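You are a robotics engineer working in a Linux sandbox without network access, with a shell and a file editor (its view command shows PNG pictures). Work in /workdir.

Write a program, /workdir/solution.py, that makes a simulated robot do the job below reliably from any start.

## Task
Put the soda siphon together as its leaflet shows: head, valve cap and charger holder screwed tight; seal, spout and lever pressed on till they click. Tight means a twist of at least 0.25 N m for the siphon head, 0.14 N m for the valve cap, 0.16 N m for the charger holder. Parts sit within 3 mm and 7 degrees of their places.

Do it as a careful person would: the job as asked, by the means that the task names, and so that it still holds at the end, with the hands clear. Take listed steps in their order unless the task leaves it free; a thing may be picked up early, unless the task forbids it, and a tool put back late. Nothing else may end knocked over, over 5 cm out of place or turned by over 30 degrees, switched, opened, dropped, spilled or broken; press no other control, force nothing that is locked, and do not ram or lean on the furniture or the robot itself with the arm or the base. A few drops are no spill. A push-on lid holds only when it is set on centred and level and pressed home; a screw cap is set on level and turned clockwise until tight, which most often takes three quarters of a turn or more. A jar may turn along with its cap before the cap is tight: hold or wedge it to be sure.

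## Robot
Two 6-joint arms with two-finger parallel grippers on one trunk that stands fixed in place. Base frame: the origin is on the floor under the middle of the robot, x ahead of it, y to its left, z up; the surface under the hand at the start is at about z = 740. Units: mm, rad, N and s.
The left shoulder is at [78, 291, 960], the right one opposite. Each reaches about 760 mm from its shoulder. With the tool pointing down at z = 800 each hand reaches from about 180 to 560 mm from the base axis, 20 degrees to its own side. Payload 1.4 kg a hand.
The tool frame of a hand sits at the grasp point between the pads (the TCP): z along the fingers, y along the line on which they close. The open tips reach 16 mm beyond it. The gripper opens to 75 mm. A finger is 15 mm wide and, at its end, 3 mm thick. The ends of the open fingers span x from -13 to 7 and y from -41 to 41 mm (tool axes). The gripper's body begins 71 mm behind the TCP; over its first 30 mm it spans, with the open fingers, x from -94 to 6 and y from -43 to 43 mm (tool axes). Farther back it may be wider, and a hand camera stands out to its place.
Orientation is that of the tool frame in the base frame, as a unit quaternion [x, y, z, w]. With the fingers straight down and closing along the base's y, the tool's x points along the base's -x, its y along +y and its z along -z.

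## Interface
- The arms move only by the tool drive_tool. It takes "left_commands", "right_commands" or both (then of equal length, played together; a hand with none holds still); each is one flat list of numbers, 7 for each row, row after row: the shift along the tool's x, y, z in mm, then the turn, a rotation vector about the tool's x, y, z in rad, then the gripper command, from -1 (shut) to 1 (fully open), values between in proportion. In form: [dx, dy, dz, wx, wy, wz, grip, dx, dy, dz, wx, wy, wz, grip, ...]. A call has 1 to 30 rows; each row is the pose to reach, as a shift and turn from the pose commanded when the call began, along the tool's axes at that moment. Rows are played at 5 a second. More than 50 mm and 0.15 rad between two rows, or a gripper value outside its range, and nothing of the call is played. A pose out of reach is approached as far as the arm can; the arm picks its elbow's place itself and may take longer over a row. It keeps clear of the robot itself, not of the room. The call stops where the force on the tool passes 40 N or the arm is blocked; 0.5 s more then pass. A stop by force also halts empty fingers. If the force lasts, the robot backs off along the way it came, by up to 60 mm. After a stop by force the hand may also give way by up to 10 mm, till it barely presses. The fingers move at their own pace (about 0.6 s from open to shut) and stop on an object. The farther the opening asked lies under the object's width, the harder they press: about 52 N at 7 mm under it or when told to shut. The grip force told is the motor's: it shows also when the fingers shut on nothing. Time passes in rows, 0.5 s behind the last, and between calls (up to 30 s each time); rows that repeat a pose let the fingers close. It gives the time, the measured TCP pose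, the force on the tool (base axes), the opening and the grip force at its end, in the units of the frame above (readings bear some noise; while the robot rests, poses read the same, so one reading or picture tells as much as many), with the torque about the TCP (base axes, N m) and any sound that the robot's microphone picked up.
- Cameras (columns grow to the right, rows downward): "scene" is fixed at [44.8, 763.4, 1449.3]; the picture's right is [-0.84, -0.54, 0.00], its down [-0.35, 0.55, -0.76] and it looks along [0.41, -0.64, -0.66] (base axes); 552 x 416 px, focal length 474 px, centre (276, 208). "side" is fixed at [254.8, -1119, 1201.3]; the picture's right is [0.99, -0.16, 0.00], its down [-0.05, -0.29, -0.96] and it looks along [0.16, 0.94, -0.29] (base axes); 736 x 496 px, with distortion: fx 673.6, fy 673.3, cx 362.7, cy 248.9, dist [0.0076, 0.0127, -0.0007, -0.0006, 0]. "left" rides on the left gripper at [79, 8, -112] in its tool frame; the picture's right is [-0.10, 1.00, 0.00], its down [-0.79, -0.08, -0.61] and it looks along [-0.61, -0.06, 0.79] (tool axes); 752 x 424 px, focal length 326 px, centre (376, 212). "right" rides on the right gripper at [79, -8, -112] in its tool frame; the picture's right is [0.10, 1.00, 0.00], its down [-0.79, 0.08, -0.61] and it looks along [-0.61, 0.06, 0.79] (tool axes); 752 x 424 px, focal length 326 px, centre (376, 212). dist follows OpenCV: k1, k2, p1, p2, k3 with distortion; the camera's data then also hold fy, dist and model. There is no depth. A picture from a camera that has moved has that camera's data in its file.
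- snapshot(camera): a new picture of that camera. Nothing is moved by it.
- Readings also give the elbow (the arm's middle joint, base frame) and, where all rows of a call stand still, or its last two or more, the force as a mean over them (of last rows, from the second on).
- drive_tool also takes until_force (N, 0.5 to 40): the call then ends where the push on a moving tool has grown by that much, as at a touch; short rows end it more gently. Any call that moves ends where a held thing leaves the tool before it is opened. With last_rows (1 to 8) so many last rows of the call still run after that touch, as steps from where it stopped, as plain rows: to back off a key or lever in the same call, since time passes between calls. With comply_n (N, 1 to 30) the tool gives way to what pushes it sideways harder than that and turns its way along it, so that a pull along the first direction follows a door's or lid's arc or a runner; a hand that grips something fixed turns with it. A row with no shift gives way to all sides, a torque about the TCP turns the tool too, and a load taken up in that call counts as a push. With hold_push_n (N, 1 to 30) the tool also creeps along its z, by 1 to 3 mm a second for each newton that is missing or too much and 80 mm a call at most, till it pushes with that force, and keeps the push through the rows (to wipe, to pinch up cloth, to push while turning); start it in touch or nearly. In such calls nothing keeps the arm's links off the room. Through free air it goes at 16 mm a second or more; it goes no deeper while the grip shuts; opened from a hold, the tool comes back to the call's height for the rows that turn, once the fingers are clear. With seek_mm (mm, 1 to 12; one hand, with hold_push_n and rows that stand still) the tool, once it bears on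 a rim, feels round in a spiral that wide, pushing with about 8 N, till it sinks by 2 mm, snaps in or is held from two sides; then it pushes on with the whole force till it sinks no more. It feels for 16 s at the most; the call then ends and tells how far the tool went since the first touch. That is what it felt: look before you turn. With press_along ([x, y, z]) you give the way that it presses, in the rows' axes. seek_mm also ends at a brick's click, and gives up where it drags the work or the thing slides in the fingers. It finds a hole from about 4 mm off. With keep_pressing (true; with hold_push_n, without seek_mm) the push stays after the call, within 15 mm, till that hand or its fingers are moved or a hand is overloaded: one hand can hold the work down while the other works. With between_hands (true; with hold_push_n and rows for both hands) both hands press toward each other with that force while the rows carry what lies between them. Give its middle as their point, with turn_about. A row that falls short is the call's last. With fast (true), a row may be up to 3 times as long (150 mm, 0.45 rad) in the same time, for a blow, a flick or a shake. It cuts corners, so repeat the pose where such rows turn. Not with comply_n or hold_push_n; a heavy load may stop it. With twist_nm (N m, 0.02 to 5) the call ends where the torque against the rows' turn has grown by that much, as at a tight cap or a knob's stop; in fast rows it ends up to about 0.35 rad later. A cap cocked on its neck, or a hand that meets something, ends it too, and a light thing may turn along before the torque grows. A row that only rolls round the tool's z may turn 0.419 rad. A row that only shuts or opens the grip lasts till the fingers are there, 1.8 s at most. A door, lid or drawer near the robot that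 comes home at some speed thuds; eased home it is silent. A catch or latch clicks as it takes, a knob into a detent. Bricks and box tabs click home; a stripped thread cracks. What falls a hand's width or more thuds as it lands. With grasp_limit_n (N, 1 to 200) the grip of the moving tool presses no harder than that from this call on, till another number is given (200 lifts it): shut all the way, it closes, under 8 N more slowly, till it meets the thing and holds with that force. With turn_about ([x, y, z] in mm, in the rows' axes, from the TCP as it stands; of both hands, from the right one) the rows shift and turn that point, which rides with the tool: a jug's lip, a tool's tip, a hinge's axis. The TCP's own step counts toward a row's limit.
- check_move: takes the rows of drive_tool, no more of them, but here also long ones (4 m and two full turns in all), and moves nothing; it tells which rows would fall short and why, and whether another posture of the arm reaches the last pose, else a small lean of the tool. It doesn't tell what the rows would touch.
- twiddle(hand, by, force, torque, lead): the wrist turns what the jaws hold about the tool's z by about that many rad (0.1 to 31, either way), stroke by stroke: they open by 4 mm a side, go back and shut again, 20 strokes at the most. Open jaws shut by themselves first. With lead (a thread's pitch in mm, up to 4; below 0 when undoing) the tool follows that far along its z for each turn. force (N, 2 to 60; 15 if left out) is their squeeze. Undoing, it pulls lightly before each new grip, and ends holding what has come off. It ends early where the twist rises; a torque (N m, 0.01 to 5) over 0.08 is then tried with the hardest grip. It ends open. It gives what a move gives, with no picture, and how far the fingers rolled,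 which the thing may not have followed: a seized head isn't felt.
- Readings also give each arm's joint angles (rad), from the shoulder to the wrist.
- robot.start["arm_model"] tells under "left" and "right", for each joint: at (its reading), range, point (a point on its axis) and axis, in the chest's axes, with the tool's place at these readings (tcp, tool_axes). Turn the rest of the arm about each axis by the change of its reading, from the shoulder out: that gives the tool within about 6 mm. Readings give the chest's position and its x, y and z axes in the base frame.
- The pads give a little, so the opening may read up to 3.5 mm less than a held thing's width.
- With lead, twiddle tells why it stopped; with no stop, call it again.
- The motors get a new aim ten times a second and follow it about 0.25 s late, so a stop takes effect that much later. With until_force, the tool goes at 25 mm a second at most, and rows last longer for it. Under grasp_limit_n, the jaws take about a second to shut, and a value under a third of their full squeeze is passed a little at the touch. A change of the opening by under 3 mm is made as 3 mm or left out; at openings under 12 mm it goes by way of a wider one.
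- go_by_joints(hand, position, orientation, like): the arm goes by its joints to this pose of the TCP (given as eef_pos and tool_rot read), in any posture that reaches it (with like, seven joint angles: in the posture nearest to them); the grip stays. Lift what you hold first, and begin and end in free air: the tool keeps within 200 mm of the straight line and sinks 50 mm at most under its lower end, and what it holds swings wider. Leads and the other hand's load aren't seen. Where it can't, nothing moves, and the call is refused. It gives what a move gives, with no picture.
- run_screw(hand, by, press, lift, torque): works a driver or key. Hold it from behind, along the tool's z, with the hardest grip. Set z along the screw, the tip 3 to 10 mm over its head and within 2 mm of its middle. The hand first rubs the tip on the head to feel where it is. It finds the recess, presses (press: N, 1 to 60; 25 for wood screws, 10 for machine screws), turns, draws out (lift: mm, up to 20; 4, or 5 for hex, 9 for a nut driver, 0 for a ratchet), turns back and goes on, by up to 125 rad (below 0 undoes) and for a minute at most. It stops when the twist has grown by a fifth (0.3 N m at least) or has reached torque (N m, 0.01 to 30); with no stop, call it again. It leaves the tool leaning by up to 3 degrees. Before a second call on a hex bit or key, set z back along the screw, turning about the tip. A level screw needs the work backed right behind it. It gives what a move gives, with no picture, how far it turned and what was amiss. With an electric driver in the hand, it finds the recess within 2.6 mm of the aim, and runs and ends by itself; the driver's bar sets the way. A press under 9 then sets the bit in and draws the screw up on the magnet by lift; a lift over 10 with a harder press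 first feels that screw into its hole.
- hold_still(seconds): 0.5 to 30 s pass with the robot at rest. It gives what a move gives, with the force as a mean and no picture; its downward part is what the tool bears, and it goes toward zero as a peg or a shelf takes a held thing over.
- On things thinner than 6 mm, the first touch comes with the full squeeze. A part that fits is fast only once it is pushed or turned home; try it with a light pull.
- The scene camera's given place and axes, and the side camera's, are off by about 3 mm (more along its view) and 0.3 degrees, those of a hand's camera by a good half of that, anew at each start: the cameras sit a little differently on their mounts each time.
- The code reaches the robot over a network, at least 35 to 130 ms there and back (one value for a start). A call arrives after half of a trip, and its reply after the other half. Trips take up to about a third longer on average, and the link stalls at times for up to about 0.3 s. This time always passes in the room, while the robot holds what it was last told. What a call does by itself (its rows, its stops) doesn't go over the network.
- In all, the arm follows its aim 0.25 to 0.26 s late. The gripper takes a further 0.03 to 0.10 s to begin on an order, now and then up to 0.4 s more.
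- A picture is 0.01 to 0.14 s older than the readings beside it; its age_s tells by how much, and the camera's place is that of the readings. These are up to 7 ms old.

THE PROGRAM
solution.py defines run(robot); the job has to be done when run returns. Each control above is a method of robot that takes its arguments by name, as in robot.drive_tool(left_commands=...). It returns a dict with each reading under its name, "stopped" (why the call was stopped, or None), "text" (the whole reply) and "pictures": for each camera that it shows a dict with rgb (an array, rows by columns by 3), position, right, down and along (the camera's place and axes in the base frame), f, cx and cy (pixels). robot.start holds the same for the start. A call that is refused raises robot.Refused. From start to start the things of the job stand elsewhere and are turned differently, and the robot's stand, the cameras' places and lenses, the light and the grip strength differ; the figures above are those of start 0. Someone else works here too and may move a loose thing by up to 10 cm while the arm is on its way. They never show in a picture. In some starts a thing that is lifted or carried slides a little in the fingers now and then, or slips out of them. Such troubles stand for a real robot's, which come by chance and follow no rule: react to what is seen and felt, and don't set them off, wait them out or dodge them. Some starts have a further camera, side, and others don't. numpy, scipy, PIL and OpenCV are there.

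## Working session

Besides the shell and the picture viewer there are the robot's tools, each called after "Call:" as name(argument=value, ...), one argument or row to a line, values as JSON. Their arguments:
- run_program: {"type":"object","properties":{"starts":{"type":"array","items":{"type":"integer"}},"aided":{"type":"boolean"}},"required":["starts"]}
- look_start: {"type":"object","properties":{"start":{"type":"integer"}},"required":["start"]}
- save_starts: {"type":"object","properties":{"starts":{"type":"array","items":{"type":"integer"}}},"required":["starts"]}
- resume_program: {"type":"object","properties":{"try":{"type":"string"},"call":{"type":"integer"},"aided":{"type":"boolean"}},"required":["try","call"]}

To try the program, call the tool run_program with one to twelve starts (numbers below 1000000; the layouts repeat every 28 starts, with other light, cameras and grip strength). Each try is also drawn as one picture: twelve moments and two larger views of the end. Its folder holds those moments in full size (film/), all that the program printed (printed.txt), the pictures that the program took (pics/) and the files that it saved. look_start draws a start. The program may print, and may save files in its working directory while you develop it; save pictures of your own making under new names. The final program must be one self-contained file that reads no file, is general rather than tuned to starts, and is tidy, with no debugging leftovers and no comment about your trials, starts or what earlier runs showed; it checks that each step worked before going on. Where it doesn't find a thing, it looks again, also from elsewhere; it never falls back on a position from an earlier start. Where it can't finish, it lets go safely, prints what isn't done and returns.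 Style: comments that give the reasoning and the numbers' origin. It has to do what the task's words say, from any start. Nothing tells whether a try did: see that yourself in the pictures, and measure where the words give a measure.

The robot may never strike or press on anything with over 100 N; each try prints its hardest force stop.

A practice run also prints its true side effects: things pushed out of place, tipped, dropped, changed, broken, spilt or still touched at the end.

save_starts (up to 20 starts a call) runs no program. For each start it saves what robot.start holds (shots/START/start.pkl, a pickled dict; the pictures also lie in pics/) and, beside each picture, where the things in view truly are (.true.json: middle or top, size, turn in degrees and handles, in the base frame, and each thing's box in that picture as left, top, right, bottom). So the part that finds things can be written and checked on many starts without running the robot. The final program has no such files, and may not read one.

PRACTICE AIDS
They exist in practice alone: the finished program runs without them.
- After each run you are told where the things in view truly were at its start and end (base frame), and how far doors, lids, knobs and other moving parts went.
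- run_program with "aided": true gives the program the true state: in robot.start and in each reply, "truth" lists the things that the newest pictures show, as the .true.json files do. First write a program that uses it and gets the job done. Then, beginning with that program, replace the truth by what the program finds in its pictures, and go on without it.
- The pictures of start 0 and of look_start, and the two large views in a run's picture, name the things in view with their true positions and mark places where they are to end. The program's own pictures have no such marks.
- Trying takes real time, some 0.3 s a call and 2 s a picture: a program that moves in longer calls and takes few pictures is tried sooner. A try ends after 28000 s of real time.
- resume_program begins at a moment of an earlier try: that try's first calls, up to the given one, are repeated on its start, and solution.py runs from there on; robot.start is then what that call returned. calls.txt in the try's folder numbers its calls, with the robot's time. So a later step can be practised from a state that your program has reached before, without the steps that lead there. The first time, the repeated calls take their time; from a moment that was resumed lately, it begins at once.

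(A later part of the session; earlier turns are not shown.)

```bash
cd /workdir; cat src/a_geometry.py src/b_parts.py
```

```text
import functools
import itertools
import math
from dataclasses import dataclass

import cv2
import numpy as np
from scipy.sparse.csgraph import dijkstra
from scipy.spatial import ConvexHull, cKDTree
from scipy.spatial.transform import Rotation


# ---------------------------------------------------------------------------
# Poses: 4 x 4 matrices, in mm
# ---------------------------------------------------------------------------

UP = np.array([0.0, 0.0, 1.0])
TABLE = 740.0  # height of the table, from the task


def unit(v):
    return v / np.linalg.norm(v, axis=-1, keepdims=True)


def rot(vector):
    """Rotation matrix of a rotation vector."""
    return cv2.Rodrigues(np.asarray(vector, float))[0]


def rotvec(R):
    return cv2.Rodrigues(np.ascontiguousarray(R[:3, :3]))[0].ravel()


def pose(p=(0, 0, 0), R=None):
    T = np.eye(4)
    T[:3, 3] = p
    if R is not None:
        T[:3, :3] = R[:3, :3]
    return T


def turn(axis, degrees):
    """A turn about the x, y or z axis, as a pose."""
    c, s = math.cos(math.radians(degrees)), math.sin(math.radians(degrees))
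    i, j = {"x": (1, 2), "y": (2, 0), "z": (0, 1)}[axis]
    T = np.eye(4)
    T[i, i], T[i, j], T[j, i], T[j, j] = c, -s, s, c
    return T


def shift(x=0.0, y=0.0, z=0.0):
    return pose((x, y, z))


def inv(T):
    return pose(-T[:3, :3].T @ T[:3, 3], T[:3, :3].T)


def apply(T, points):
    return np.asarray(points, float) @ T[:3, :3].T + T[:3, 3]


def nudge(T, d):
    """T shifted by d[:3] and turned about its own origin by d[3:], in the outer axes."""
    return pose(T[:3, 3] + d[:3], rot(d[3:]) @ T[:3, :3])


def gap(A, B):
    """The six numbers d for which nudge(A, d) is B."""
    return np.r_[B[:3, 3] - A[:3, 3], rotvec(B[:3, :3] @ A[:3, :3].T)]


def adjoint(T):
    """Carries a twist (shift, turn) given in the frame T to one about the outer origin."""
    (x, y, z), R = T[:3, 3], T[:3, :3]
    A = np.zeros((6, 6))
    A[:3, :3] = A[3:, 3:] = R
    A[:3, 3:] = np.array([[0, -z, y], [z, 0, -x], [-y, x, 0]]) @ R
    return A


def moved(T, twist):
    """T moved by a twist given in its own frame."""
    return T @ pose(twist[:3], rot(twist[3:]))


def blend(A, B, share):
    return nudge(A, gap(A, B) * share)


def angle(u, v):
    """Degrees between two directions."""
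    return math.degrees(math.atan2(np.linalg.norm(np.cross(u, v)), np.dot(u, v)))


def swing(u, v):
    """The least rotation that takes direction u to direction v."""
    axis = np.cross(u, v)
    if np.linalg.norm(axis) < 1e-9:
        axis = np.cross(u, (0.6, 0.8, 0.0) if abs(u[2]) > 0.5 else UP)
    return rot(unit(axis) * math.radians(angle(u, v)))


def heading(v):
    return math.degrees(math.atan2(v[1], v[0]))


def wrap(degrees):
    return (degrees + 180) % 360 - 180


# ---------------------------------------------------------------------------
# Shapes: unions of turned profiles and convex blocks
# ---------------------------------------------------------------------------

class Lathe:
    """A profile of (radius, height) corners turned about an axis; it runs from below, outward, up."""

    def __init__(self, colour, profile, at=(0, 0, 0), axis=UP, creases=True):
        self.colour, self.profile = colour, np.array(profile, float)
        self.frame = pose(at, swing(UP, unit(np.array(axis, float))))
        self.size = math.hypot(2 * self.profile[:, 0].max(), np.ptp(self.profile[:, 1]))
        step = np.diff(self.profile, axis=0)
        slope = np.arctan2(step[:, 1], step[:, 0])
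        bend = np.abs(wrap(np.degrees(slope - np.roll(slope, 1))))
        # Corners that bend by under 50 degrees are shaded smoothly and show only in the outline.
        self.rings = [(*c, step[i - 1], step[i], creases and bend[i] > 50)
                      for i, c in enumerate(self.profile[:-1]) if c[0] > 0]

    def cast(self, eye, rays):
        """Distance along each ray to the first of the cone faces."""
        eye = (eye - self.frame[:3, 3]) @ self.frame[:3, :3]
        rays = rays @ self.frame[:3, :3]
        (r0, z0), (dr, dz) = self.profile[:-1].T, np.diff(self.profile, axis=0).T
        oo, od, rise = eye[:2] @ eye[:2], (rays[:, :2] @ eye[:2])[:, None], rays[:, 2:]
        dd = 1 - rise ** 2
        a, b = dz * r0 + dr * (eye[2] - z0), dr * rise
        best = np.full(len(rays), np.inf)
        with np.errstate(invalid="ignore", divide="ignore"):
            root = np.abs(dz) * np.sqrt(dz ** 2 * (od ** 2 - dd * oo) + dd * a * a - 2 * a * b * od + b * b * oo)
            for sign in (-1, 1):
                t = (a * b - dz ** 2 * od + sign * root) / (dz ** 2 * dd - b * b)
                r, z = np.sqrt(oo + t * (2 * od + t * dd)) - r0, eye[2] + t * rise - z0
                along = (r * dr + z * dz) / (dr ** 2 + dz ** 2)
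                hit = (t > 0) & (along >= 0) & (along <= 1) & (np.abs(r * dz - z * dr) < 0.01)
                best = np.minimum(best, np.where(hit, t, np.inf).min(axis=1))
        return best

    def edges(self, eye, step):
        """Points and tangents of the rings and of the outline as seen from the eye."""
        eye = (eye - self.frame[:3, 3]) @ self.frame[:3, :3]
        found = [np.zeros((6, 0))]
        for r, z, before, after, crease in self.rings:
            count = min(max(int(2 * np.pi * r / step), 8), 72)
            a = np.arange(count) * (2 * np.pi / count)
            c, s = np.cos(a), np.sin(a)
            out, up = eye[0] * c + eye[1] * s - r, eye[2] - z
            outline = (before[1] * out - before[0] * up) * (after[1] * out - after[0] * up) < 0
            found.append(np.array([r * c, r * s, 0 * a + z, -s, c, 0 * a])[:, outline | crease])
        for (r0, z0), (dr, dz) in zip(self.profile, np.diff(self.profile, axis=0)):
            reach, a, length = dz * math.hypot(eye[0], eye[1]), dz * r0 + dr * (eye[2] - z0), math.hypot(dr, dz)
            if reach > abs(a):
                count = min(max(int(length / step), 1), 40)
                share = (np.arange(count) + 0.5) / count
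                for sign in (-1, 1):
                    at = math.atan2(eye[1], eye[0]) + sign * math.acos(a / reach)
                    c, s, r, one = math.cos(at), math.sin(at), r0 + share * dr, np.full(count, 1 / length)
                    found.append(np.array([r * c, r * s, z0 + share * dz, dr * c * one, dr * s * one, dz * one]))
        found = np.hstack(found).T
        return apply(self.frame, found[:, :3]), found[:, 3:] @ self.frame[:3, :3].T

    def skin(self, step):
        """Points all over the surface, at most a step apart."""
        points = []
        for a, b in zip(self.profile, self.profile[1:]):
            for r, z in np.linspace(a, b, int(np.linalg.norm(b - a) / step) + 1, endpoint=False):
                at = np.linspace(0, 2 * np.pi, int(2 * np.pi * r / step) + 3, endpoint=False)
                points.append(np.c_[r * np.cos(at), r * np.sin(at), 0 * at + z])
        return apply(self.frame, np.vstack(points))


class Block:
    """The convex hull of some corners."""

    def __init__(self, colour, corners):
        hull = ConvexHull(np.array(corners, float))
        self.colour, self.corners, self.facets = colour, hull.points, hull.simplices
        self.planes, self.size = np.unique(hull.equations.round(5), axis=0), np.linalg.norm(np.ptp(hull.points, axis=0))
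        sides = [(hull.points[np.delete(facet, k)], hull.equations[[i, j]])
                 for i, facet in enumerate(hull.simplices) for k, j in enumerate(hull.neighbors[i])
                 if i < j and hull.equations[i, :3] @ hull.equations[j, :3] < 0.9999]
        self.ends, self.faces = (np.array(column) for column in zip(*sides))

    def cast(self, eye, rays):
        facing = rays @ self.planes[:, :3].T
        with np.errstate(invalid="ignore", divide="ignore"):
            t = -(self.planes @ np.r_[eye, 1]) / facing
        enter, leave = np.where(facing < 0, t, 0).max(axis=1), np.where(facing >= 0, t, np.inf).min(axis=1)
        return np.where((enter > 0) & (enter <= leave), enter, np.inf)

    def edges(self, eye, step):
        outline = (self.faces[..., :3] @ eye + self.faces[..., 3]).prod(axis=1) < 0
        sharp = self.faces[..., :3].prod(axis=1).sum(axis=1) < 0.6
        starts, ways = self.ends[:, 0], self.ends[:, 1] - self.ends[:, 0]
        counts = np.minimum(np.linalg.norm(ways, axis=1) / step, 40).astype(int) * (outline | sharp)
        side = np.repeat(np.arange(len(counts)), counts)
        share = (np.arange(len(side)) - (np.cumsum(counts) - counts)[side] + 0.5) / counts[side]
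        return starts[side] + share[:, None] * ways[side], unit(ways[side])

    def skin(self, step):
        points = []
        for a, b, c in self.corners[self.facets]:
            n = int(max(np.linalg.norm(b - a), np.linalg.norm(c - a), np.linalg.norm(c - b)) / step) + 1
            i, j = np.triu_indices(n + 1)
            points.append(a + i[:, None] / n * (b - a) + (n - j)[:, None] / n * (c - a))
        return np.vstack(points)


def box(colour, x, y, z):
    return Block(colour, [(a, b, c) for a in x for b in y for c in z])


def ring(colour, inner, outer, low, high, at=(0, 0, 0)):
    return Lathe(colour, [(inner, low), (outer, low), (outer, high), (inner, high)] + [(inner, low)] * int(inner > 0), at)


def thinned(points, step):
    """One point of each cell of a grid."""
    return points[np.unique(np.floor(points / step), axis=0, return_index=True)[1]]


class Shape:
    def __init__(self, *solids, step=5.0):
        self.solids = solids
        points = np.vstack([s.skin(step) for s in solids])
        self.skin = np.vstack([thinned(points, step * 0.7), thinned(points[ConvexHull(points).vertices], step * 0.4)])
        self.middle = (points.min(axis=0) + points.max(axis=0)) / 2
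        self.radius = np.linalg.norm(self.skin - self.middle, axis=1).max() + 1

    def cast(self, T, eye, rays):
        """For rays from the eye to this shape at pose T: the distance to it, and its colour there."""
        eye, rays = (eye - T[:3, 3]) @ T[:3, :3], rays @ T[:3, :3]
        depth, colour = np.full(len(rays), np.inf), np.zeros(len(rays), int)
        to = self.middle - eye
        near = np.flatnonzero(to @ to - np.maximum(rays @ to, 0) ** 2 < self.radius ** 2)
        if len(near):
            t = np.array([s.cast(eye, rays[near]) for s in self.solids])
            depth[near] = t.min(axis=0)
            colour[near] = np.array([s.colour for s in self.solids])[t.argmin(axis=0)] * np.isfinite(depth[near])
        return depth, colour

    def edges(self, T, eye, step):
        """Edge points and tangents in the shape's own frame, hidden ones included; sparser on large solids."""
        found = [s.edges((eye - T[:3, 3]) @ T[:3, :3], max(step, s.size / 36)) for s in self.solids]
        return np.vstack([p for p, _ in found]), np.vstack([t for _, t in found])


class Assembly:
    """Several (shape, pose) bodies that show in a picture as one shape."""

    def __init__(self, bodies):
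        self.bodies, self.solids = bodies, [solid for shape, _ in bodies for solid in shape.solids]
        self.middle = np.mean([apply(at, shape.middle) for shape, at in bodies], axis=0)

    def cast(self, T, eye, rays):
        return cast([(shape, T @ at) for shape, at in self.bodies], eye, rays)

    def edges(self, T, eye, step):
        found = [(at, *shape.edges(T @ at, eye, step)) for shape, at in self.bodies]
        return np.vstack([apply(at, p) for at, p, _ in found]), np.vstack([t @ at[:3, :3].T for at, _, t in found])


def cast(bodies, eye, rays):
    """Distance and colour of the nearest of some (shape, pose) bodies along each ray."""
    depth, colour = np.full(len(rays), np.inf), np.zeros(len(rays), int)
    for shape, T in bodies:
        d, c = shape.cast(T, eye, rays)
        colour = np.where(d < depth, c, colour)
        depth = np.minimum(d, depth)
    return depth, colour


# ---------------------------------------------------------------------------
# The parts. Each is drawn upright as it is fitted, its origin at the middle of its lower end.
# Sizes (mm) were measured by fitting these outlines to close pictures from several sides.
# ---------------------------------------------------------------------------

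NOTHING, BLUE, RED, ORANGE, YELLOW, BRASS, GREEN, BLACK, WHITE, SLATE, METAL, THREAD, WOOD, PAPER, ROBOT = range(15)


def tube(colour, radius, a, b):
    """A round rod from a to b."""
    length = math.dist(a, b)
    return Lathe(colour, [(0, 0), (radius, 0), (radius, length), (0, length)], a, np.subtract(b, a), creases=False)


def head_arm(degrees, length, half_width, rounding):
    """One of the three flat arms of the head, with rounded corners at its end."""
    plan = [(10, half_width)] + [(length - rounding * (1 - math.cos(a)), half_width - rounding * (1 - math.sin(a)))
                                 for a in np.radians([0, 30, 60, 90])]
    corners = [(x, side * y, z) for x, y in plan for side in (-1, 1) for z in (27.2, 37.95)]
    return Block(GREEN, apply(turn("z", degrees), corners))


def head_pin(at):
    return Lathe(BRASS, [(0, 38), (3.8, 38), (3.8, 47.5), (2.8, 50), (0, 50)], at)


INLET, SPOUT_PIN, LEVER_PIN = (51.2, 0, 0), (-37.9, 0, 0), (0, 32.5, 0)
SPOUT_PATH = [(0, 0, 20), (0, 0, 26.2), (4.9, 0, 31.8), (29, 0, 32.6), (47, 0, 7.9)]

SHAPES = {
    "bottle": Shape(ring(BLACK, 0, 44.5, 0, 12),
                    Lathe(METAL, [(0, 1), (43.7, 1), *[(17 + 26.7 * math.cos(a), 122 + 36 * math.sin(a))
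                                                       for a in np.radians(range(0, 91, 15))], (0, 158)], creases=False),
                    ring(METAL, 12.8, 17.1, 158, 171), ring(THREAD, 12.8, 17.1, 171, 185), step=7),
    "collar": Shape(ring(BLUE, 18.6, 28, 0, 9)),
    "sleeve": Shape(Lathe(WHITE, [(8.8, 0), (12.3, 0), (12.3, 55.9), (17.4, 55.9), (17.4, 59), (8.8, 59), (8.8, 0)])),
    "riser": Shape(Lathe(YELLOW, [(0, 0), (3.9, 0), (3.9, 158), (8.2, 169.7), (15.8, 169.7), (15.8, 172.9),
                                  (4, 172.9), (4, 180), (0, 180)])),
    "gasket": Shape(ring(RED, 5.8, 17, 0, 6)),
    "head": Shape(Lathe(GREEN, [(0, 26), (18, 26), (18, 0), (23.2, 0), (23.2, 38), (0, 38)]),
                  ring(BRASS, 6.7, 11.2, 38, 62), ring(BRASS, 9.9, 13.4, 38, 47.2, INLET),
                  head_pin(SPOUT_PIN), head_pin(LEVER_PIN),
                  head_arm(0, 64.3, 13.9, 7), head_arm(180, 48.6, 11.3, 5), head_arm(90, 40.7, 8.6, 6), step=4),
    "piston": Shape(Lathe(BRASS, [(0, 0), (6.3, 0), (6.3, 6.7), (2.4, 6.7), (2.4, 33), (1.8, 36), (0, 36)]), step=3),
    "spring": Shape(ring(METAL, 4.5, 5.8, 0, 13), step=3),
    "cap": Shape(Lathe(BLACK, [(12, 0), (16, 0), (16, 15), (3.3, 15), (3.3, 12.5), (12, 12.5), (12, 0)]), step=4),
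    "spout": Shape(Lathe(METAL, [(0, 14), (4, 14), (4, 0), (7.7, 0), (7.7, 20), (0, 20)]),
                   *[tube(METAL, 4.2, a, b) for a, b in zip(SPOUT_PATH, SPOUT_PATH[1:])], step=4),
    "seal": Shape(ring(ORANGE, 4.3, 9.5, 0, 9.7), step=3),
    "charger": Shape(Lathe(SLATE, [(0, 0), (4.2, 0), (4.2, 9.8), (8.9, 18), (8.9, 55.6), (7.4, 61), (4.4, 64),
                                   (0, 64)]), step=4),
    "holder": Shape(Lathe(GREEN, [(0, 69), (11.2, 68.9), (11.2, 12), (14.2, 11.9), (14.2, 0), (17.3, 0), (17.3, 12.3),
                                  (14.8, 12.4), (14.8, 68), (10, 73), (0, 73)])),
    "lever": Shape(Lathe(BLACK, [(0, 14), (4, 14), (4, 0), (7.9, 0), (7.9, 44), (0, 44)]),
                   Block(BLACK, [(x, side * w, z) for x, w in ((0, 7), (73, 10.3), (77, 6.2))
                                 for side in (-1, 1) for z in (37.4, 43.8)]), step=4),
    # Not parts, but in the way: the draining block, and the A3 leaflet that leans back by 27 degrees.
    "block": Shape(box(WOOD, (-90, 90), (-28, 28), (0, 38)), step=8),
    "leaflet": Shape(Block(PAPER, [(x + d, y, z) for x, z in ((0, 0), (134, 265)) for d in (0, 2) for y in (-210, 210)]),
                     step=14),
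}

ROUND = set(SHAPES) - {"head", "spout", "lever", "block", "leaflet"}

# How each may rest on the table, as its turn about its x axis; the usual way first. The odd angles
# are those of a part lying on its wide end and its narrow one.
RESTS = {
    "bottle": [0], "collar": [0], "sleeve": [0, 84.8, 180], "riser": [86], "gasket": [0], "head": [0],
    "piston": [0, 98.4], "spring": [0, 90], "cap": [0, 180, 90], "spout": [92, -92], "seal": [0, 90],
    "charger": [0, 90], "holder": [92.6, 0], "lever": [90, -90], "block": [0], "leaflet": [0],
}

# The rests in which a part may be set down on its way: it stays put, and can be taken up again.
SETTLED = {name: RESTS[name] if name in ("spout", "lever") else RESTS[name][:1] for name in RESTS} | {
    "sleeve": [0, 84.8], "charger": [90], "holder": [92.6, 0], "cap": [0, 90], "piston": [0, 98.4]}


def resting(name, tilt, x, y, degrees):
    """The pose of a thing on the table with its middle over (x, y)."""
    T = turn("z", degrees) @ turn("x", tilt)
    middle = apply(T, SHAPES[name].middle)
    return shift(x - middle[0], y - middle[1], TABLE - apply(T, SHAPES[name].skin)[:, 2].min()) @ T
```

```bash
cd /workdir; cat src/c_arm.py src/d_belief.py
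```

```text
# ---------------------------------------------------------------------------
# The arms. Link lengths and joint ranges are those of robot.start["arm_model"].
# ---------------------------------------------------------------------------

SIDE = {"left": 1, "right": -1}
OTHER = {"left": "right", "right": "left"}
UPPER_ARM, FOREARM, FOREARM_BEND, WRIST = 264.0, math.hypot(245, 60), math.atan2(60, 245), 74.0
WRIST_TO_TCP = np.array([44.0, 0.0, 166.3])
JOINT_LOW = np.array([-2.583, -1.536, 0.035, -1.536, 0.035, -2.059])
JOINT_HIGH = np.array([3.019, 2.059, 3.054, 1.536, 3.107, 2.059])
DOWN = np.diag([-1.0, 1.0, -1.0, 1.0])  # fingers straight down, camera on the robot's side
OPEN = 75.0


def shoulder(hand):
    return np.array([60.0, 300.0 * SIDE[hand], 960.0])


def chain(hand, q):
    """The tool's pose, and a point and the axis of each joint."""
    side = SIDE[hand]
    q1, q2, q3, q4, q5, q6 = np.degrees(q)
    one = pose(shoulder(hand)) @ turn("z", -side * q1)
    two = one @ shift(x=20) @ turn("y", q2)
    three = two @ shift(z=UPPER_ARM) @ turn("y", q3 - 90)
    four = three @ shift(245, 0, 60) @ turn("y", q4 - 90)
    five = four @ shift(z=-WRIST) @ turn("x", side * (q5 - 90))
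    points = np.array([T[:3, 3] for T in (one, two, three, four, five, five)])
    axes = np.array([-side * UP, one[:3, 1], one[:3, 1], one[:3, 1], side * four[:3, 0], side * five[:3, 2]])
    return five @ turn("z", side * q6) @ DOWN @ pose(WRIST_TO_TCP), points, axes


def joints(hand, T):
    """The joint angles for a tool pose, or for an array of them. Out of reach, the elbow passes its limit."""
    side = SIDE[hand]
    x, y, z = np.moveaxis(T[..., :3, 3] - T[..., :3, :3] @ WRIST_TO_TCP - shoulder(hand), -1, 0)
    bearing = np.arctan2(y, x)
    c, s, M = np.cos(bearing), np.sin(bearing), np.moveaxis(T @ DOWN, (-2, -1), (0, 1))
    ahead, across = c * M[0] + s * M[1], c * M[1] - s * M[0]
    pitch, lean = np.arctan2(ahead[2], M[2, 2]), np.arcsin(np.clip(-across[2], -1, 1))
    out, up = np.hypot(x, y) - 20 + WRIST * np.sin(pitch), z + WRIST * np.cos(pitch)
    cosine = (out ** 2 + up ** 2 - UPPER_ARM ** 2 - FOREARM ** 2) / (2 * UPPER_ARM * FOREARM)
    elbow = np.arccos(np.clip(cosine, -1, 1)) - 2 * np.maximum(cosine - 1, 0)
    q2 = np.arctan2(out, up) - np.arctan2(FOREARM * np.sin(elbow), UPPER_ARM + FOREARM * np.cos(elbow))
    q3 = elbow + FOREARM_BEND
    return np.stack([-side * bearing, q2, q3, pitch - q2 - q3 + np.pi, np.pi / 2 + side * lean,
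                     side * np.arctan2(across[0], across[1])], axis=-1)


def leeway(q):
    """How far (rad) a posture is from a joint's limit or from the straight arm; below zero beyond."""
    return np.minimum(np.minimum(q - JOINT_LOW, JOINT_HIGH - q).min(axis=-1), (q[..., 2] - FOREARM_BEND) / 2)


# N m per rad by which each joint is commanded beyond where it stands, measured by pressing on the table.
# The two large joints are set lower than that, for what the links give besides.
STIFFNESS = np.array([400, 260, 220, 14, 12.5, 9])


def leading(hand, T, force):
    """The pose to command so that the fingertips, held at T, push with a force."""
    if not force.any():
        return T
    q = joints(hand, T)
    _, points, axes = chain(hand, q)
    return chain(hand, q + np.cross(axes, apply(T, (0, 0, 12)) - points) @ force / 1000 / STIFFNESS)[0]


# One sigma of each joint's offset (rad), and of the shoulder's place (mm) and tilt (rad).
OFFSETS, SHOULDER_ERROR = np.array([0.01, 0.012, 0.02, 0.03, 0.03, 0.03]), np.array([7, 2, 2, 0.003, 0.01, 0.003])
# The joints give under the gripper's weight by about so many rad for each 100 mm of its lever, give or take half.
SAG, SAG_TERMS = np.array([0, 0.0025, 0.003, 0.012, 0.012, 0.012]), slice(30, 36)


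def error_terms(hand, q):
    """The ways in which the tool may truly lie off its reading: twists about the base origin, one sigma each.

    The sizes come from comparing pictures with readings in many postures: every joint has an offset
    of 1 to 2 degrees and a smaller share that grows with its angle, the wrist sags under the
    gripper, and the shoulder may sit up to a centimetre off.
    """
    T, points, axes = chain(hand, q)
    spins = np.hstack([np.cross(points, axes), axes])
    swung = q - (0, 0.5, 1.5, 0.8, 1.57, 0)
    weight = np.cross(apply(T, (-30, 0, -100)) - points, -UP) / 100
    sag = (weight * axes).sum(axis=1)
    factors = [OFFSETS, 0.008 * np.sin(swung), 0.008 * (1 - np.cos(swung)), 0.002 * np.sin(2 * swung),
               sag * SAG / 2]
    terms = [spins * f[:, None] for f in factors]
    terms.insert(1, adjoint(pose(shoulder(hand))).T * SHOULDER_ERROR[:, None])
    terms.append(adjoint(T).T * np.array([1, 1, 1, 0.002, 0.002, 0.002])[:, None])
    return np.vstack(terms).T


def camera_mount(hand):
    """Where the hand's camera sits in the tool frame, from the task."""
    s = SIDE[hand]
    right, along = unit(np.array([-0.0965 * s, 0.9953, 0.0008 * s])), unit(np.array([-0.6096, -0.0598 * s, 0.7905]))
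    down = unit(np.cross(along, right))
    return pose((79.3, 8 * s, -112.2), np.c_[np.cross(down, along), down, along])


# A finger's sections as (z, x of its back, thickness), measured in pictures; its front lies at x = 6.
FINGER_SECTIONS = [(16, -3.4, 1.9), (8.8, -11.7, 3.8), (-12.3, -26.6, 7.5), (-38, -43.9, 18.3), (-54, -64, 25),
                   (-71, -94, 25)]


def finger_blocks(side):
    def section(z, back, thick):
        return [(6, 0, z), (6, side * thick, z), (back, 0, z), (back, side * min(thick, 3), z)]
    return [Block(ROBOT, section(*a) + section(*b)) for a, b in zip(FINGER_SECTIONS, FINGER_SECTIONS[1:])]


def palm_solids(hand):
    """The gripper's body, its motors, and the camera on its stalk, as the other hand's camera shows them."""
    return [box(ROBOT, (-100, 8), (-48, 48), (-92, -68)), ring(ROBOT, 0, 31, -200, -92, (-44, 0, 0)),
            box(ROBOT, (-14, 75), (-12, 12), (-130, -120)),
            Block(ROBOT, apply(camera_mount(hand), box(ROBOT, (-15, 15), (-15, 15), (-28, -1)).corners))]


FINGERS = {side: Shape(*finger_blocks(side), step=3) for side in (-1, 1)}
FINGERTIPS = {side: Shape(*finger_blocks(side)[:3]) for side in (-1, 1)}
PALMS = {hand: Shape(*palm_solids(hand), step=10) for hand in SIDE}

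# The plate that carries the arms, the mast and the shoulders, as check_move feels them.
TRUNK = Shape(box(ROBOT, (-20, 150), (-460, 460), (780, 848)), box(ROBOT, (-20, 45), (-70, 70), (848, 1400)),
              *[ring(ROBOT, 0, 50, 848, 1000, shoulder(hand) * (1, 1, 0)) for hand in SIDE], step=14)


def gripper(hand, T, opening):
    """The (shape, pose) bodies of a hand."""
    return [(FINGERS[side], T @ shift(y=side * opening / 2)) for side in (-1, 1)] + [(PALMS[hand], T)]


def limbs(hand, q):
    """Middles and radii of balls that cover the forearm, the wrist and the motor that stands out from it."""
    _, points, axes = chain(hand, q)
    return (np.vstack([np.linspace(points[2], points[3], 7), points[4] + np.outer((0, 40, 75), SIDE[hand] * axes[4])]),
            np.r_[np.linspace(75, 42, 7), 40, 42, 44])


# ---------------------------------------------------------------------------
# What is known: one Kalman filter over the errors of both arms and the poses of all things
# ---------------------------------------------------------------------------

def sigmas(mm, degrees):
    """Six standard deviations of a twist, from one or three each for shift and turn."""
    return np.r_[np.broadcast_to(mm, 3), np.radians(np.broadcast_to(degrees, 3))]


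# What error_terms leaves unexplained: about a millimetre, alike in postures within half a radian.
DRIFT, DRIFT_SPAN = sigmas(0.9, 0.2), 0.8


class Belief:
    """A tree of frames. Each hangs on a parent (None is the table) and has six error states, a twist in itself.

    Every picture ties a camera to the things it shows, so the arms' errors are learnt as the job goes
    on, and the pose of a held part against its seat ends up far better known than either alone.
    """

    def __init__(self):
        self.parent, self.local, self.index = {}, {}, {}
        self.read, self.q, self.terms, self.errors = {}, {}, {}, {}
        self.P = np.zeros((0, 0))
        for hand in SIDE:
            count = error_terms(hand, JOINT_LOW).shape[1]
            self.errors[hand] = np.zeros(count)
            self.errors[hand][SAG_TERMS] = 2
            self.reserve(hand + " arm", np.eye(count))
            self.add(hand, hand + " arm", pose(), np.diag(DRIFT ** 2))
            self.add(hand + " eye", hand, camera_mount(hand), np.diag(sigmas(1.7, 0.2) ** 2))

    def reserve(self, name, spread):
        if name not in self.index:
            self.index[name] = slice(len(self.P), len(self.P) + len(spread))
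            self.P = np.pad(self.P, (0, len(spread)))
        own = self.index[name]
        self.P[own, :] = self.P[:, own] = 0
        self.P[own, own] = spread

    def add(self, name, parent, local, spread):
        self.parent[name], self.local[name] = parent, local
        self.reserve(name, spread)

    def things(self):
        return [name for name in self.parent if name in SHAPES]

    def root(self, name):
        """The hand that carries a thing, or the lowest thing of its stack."""
        while name not in SIDE and self.parent[name]:
            name = self.parent[name]
        return name

    def note(self, hand, T, q):
        """Takes in a reading of an arm."""
        if hand in self.q:
            keep, own = math.exp(-np.linalg.norm(q - self.q[hand]) / DRIFT_SPAN), self.index[hand]
            self.local[hand] = blend(pose(), self.local[hand], keep)
            self.P[own, :] *= keep
            self.P[:, own] *= keep
            self.P[own, own] += np.diag(DRIFT ** 2) * (1 - keep ** 2)
        self.read[hand], self.q[hand], self.terms[hand] = T, q, error_terms(hand, q)

    def corrected(self, hand, T, terms):
        shift_, turn_ = np.split(terms @ self.errors[hand], 2)
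        return nudge(T, np.r_[shift_ + np.cross(turn_, T[:3, 3]), turn_])

    def reading_for(self, hand, goal):
        """What the arm will read when its tool truly is at the goal."""
        T = goal
        for _ in range(3):
            true = self.corrected(hand, T, error_terms(hand, joints(hand, T))) @ self.local[hand]
            T = nudge(T, gap(true, goal))
        return T

    def posture(self, hand, T):
        """Nearly the joint angles for one true pose or many: only the two largest kinds of error are allowed for."""
        errors = self.errors[hand]
        return joints(hand, pose(-errors[6:9] * SHOULDER_ERROR[:3]) @ T) - errors[:6] * OFFSETS

    def pose(self, name):
        if name is None:
            return pose()
        if name.endswith(" arm"):
            hand = name.split()[0]
            return self.corrected(hand, self.read[hand], self.terms[hand])
        return self.pose(self.parent[name]) @ self.local[name]

    def jacobian(self, name):
        """From the error states to the frame's twist about the base origin."""
        J = np.zeros((6, len(self.P)))
        while name and not name.endswith(" arm"):
            J[:, self.index[name]] = adjoint(self.pose(name))
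            name = self.parent[name]
        if name:
            J[:, self.index[name]] = self.terms[name.split()[0]]
        return J

    def relative(self, name, other, frame=None):
        """From the error states to a frame's twist against another, told in the given frame or its own."""
        return adjoint(inv(self.pose(name) if frame is None else frame)) @ (self.jacobian(name) - self.jacobian(other))

    def spread(self, name, other, frame=None):
        H = self.relative(name, other, frame)
        return H @ self.P @ H.T

    def learn(self, H, information, pull):
        """Takes in a measurement of H times the errors, given as its information matrix and vector."""
        PH = self.P @ H.T
        gain = PH @ np.linalg.inv(np.eye(len(H)) + information @ H @ PH)
        self.P -= gain @ information @ PH.T
        self.P = (self.P + self.P.T) / 2
        change = gain @ pull
        for name in self.parent:
            self.local[name] = moved(self.local[name], change[self.index[name]])
        for hand in SIDE:
            self.errors[hand] += change[self.index[hand + " arm"]]

    def loosen(self, name, noise, frame=None):
        """Admits that a frame may have moved, by six sigmas told in the given frame or its own."""
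        A = np.eye(6) if frame is None else adjoint(inv(self.pose(name)) @ frame)
        self.P[self.index[name], self.index[name]] += A @ np.diag(noise ** 2) @ A.T

    def hang(self, name, parent, T, frame, kept, noise):
        """Hangs a thing on a new parent at pose T. Its errors along the kept axes of a frame stay, the others end."""
        rows = adjoint(inv(T) @ frame) @ np.diag(kept) @ self.relative(name, parent, frame)
        own, across = self.index[name], rows @ self.P
        itself = across @ rows.T
        self.P[own, :], self.P[:, own] = across, across.T
        self.P[own, own] = itself
        self.parent[name], self.local[name] = parent, inv(self.pose(parent)) @ T
        self.loosen(name, noise, frame)
```

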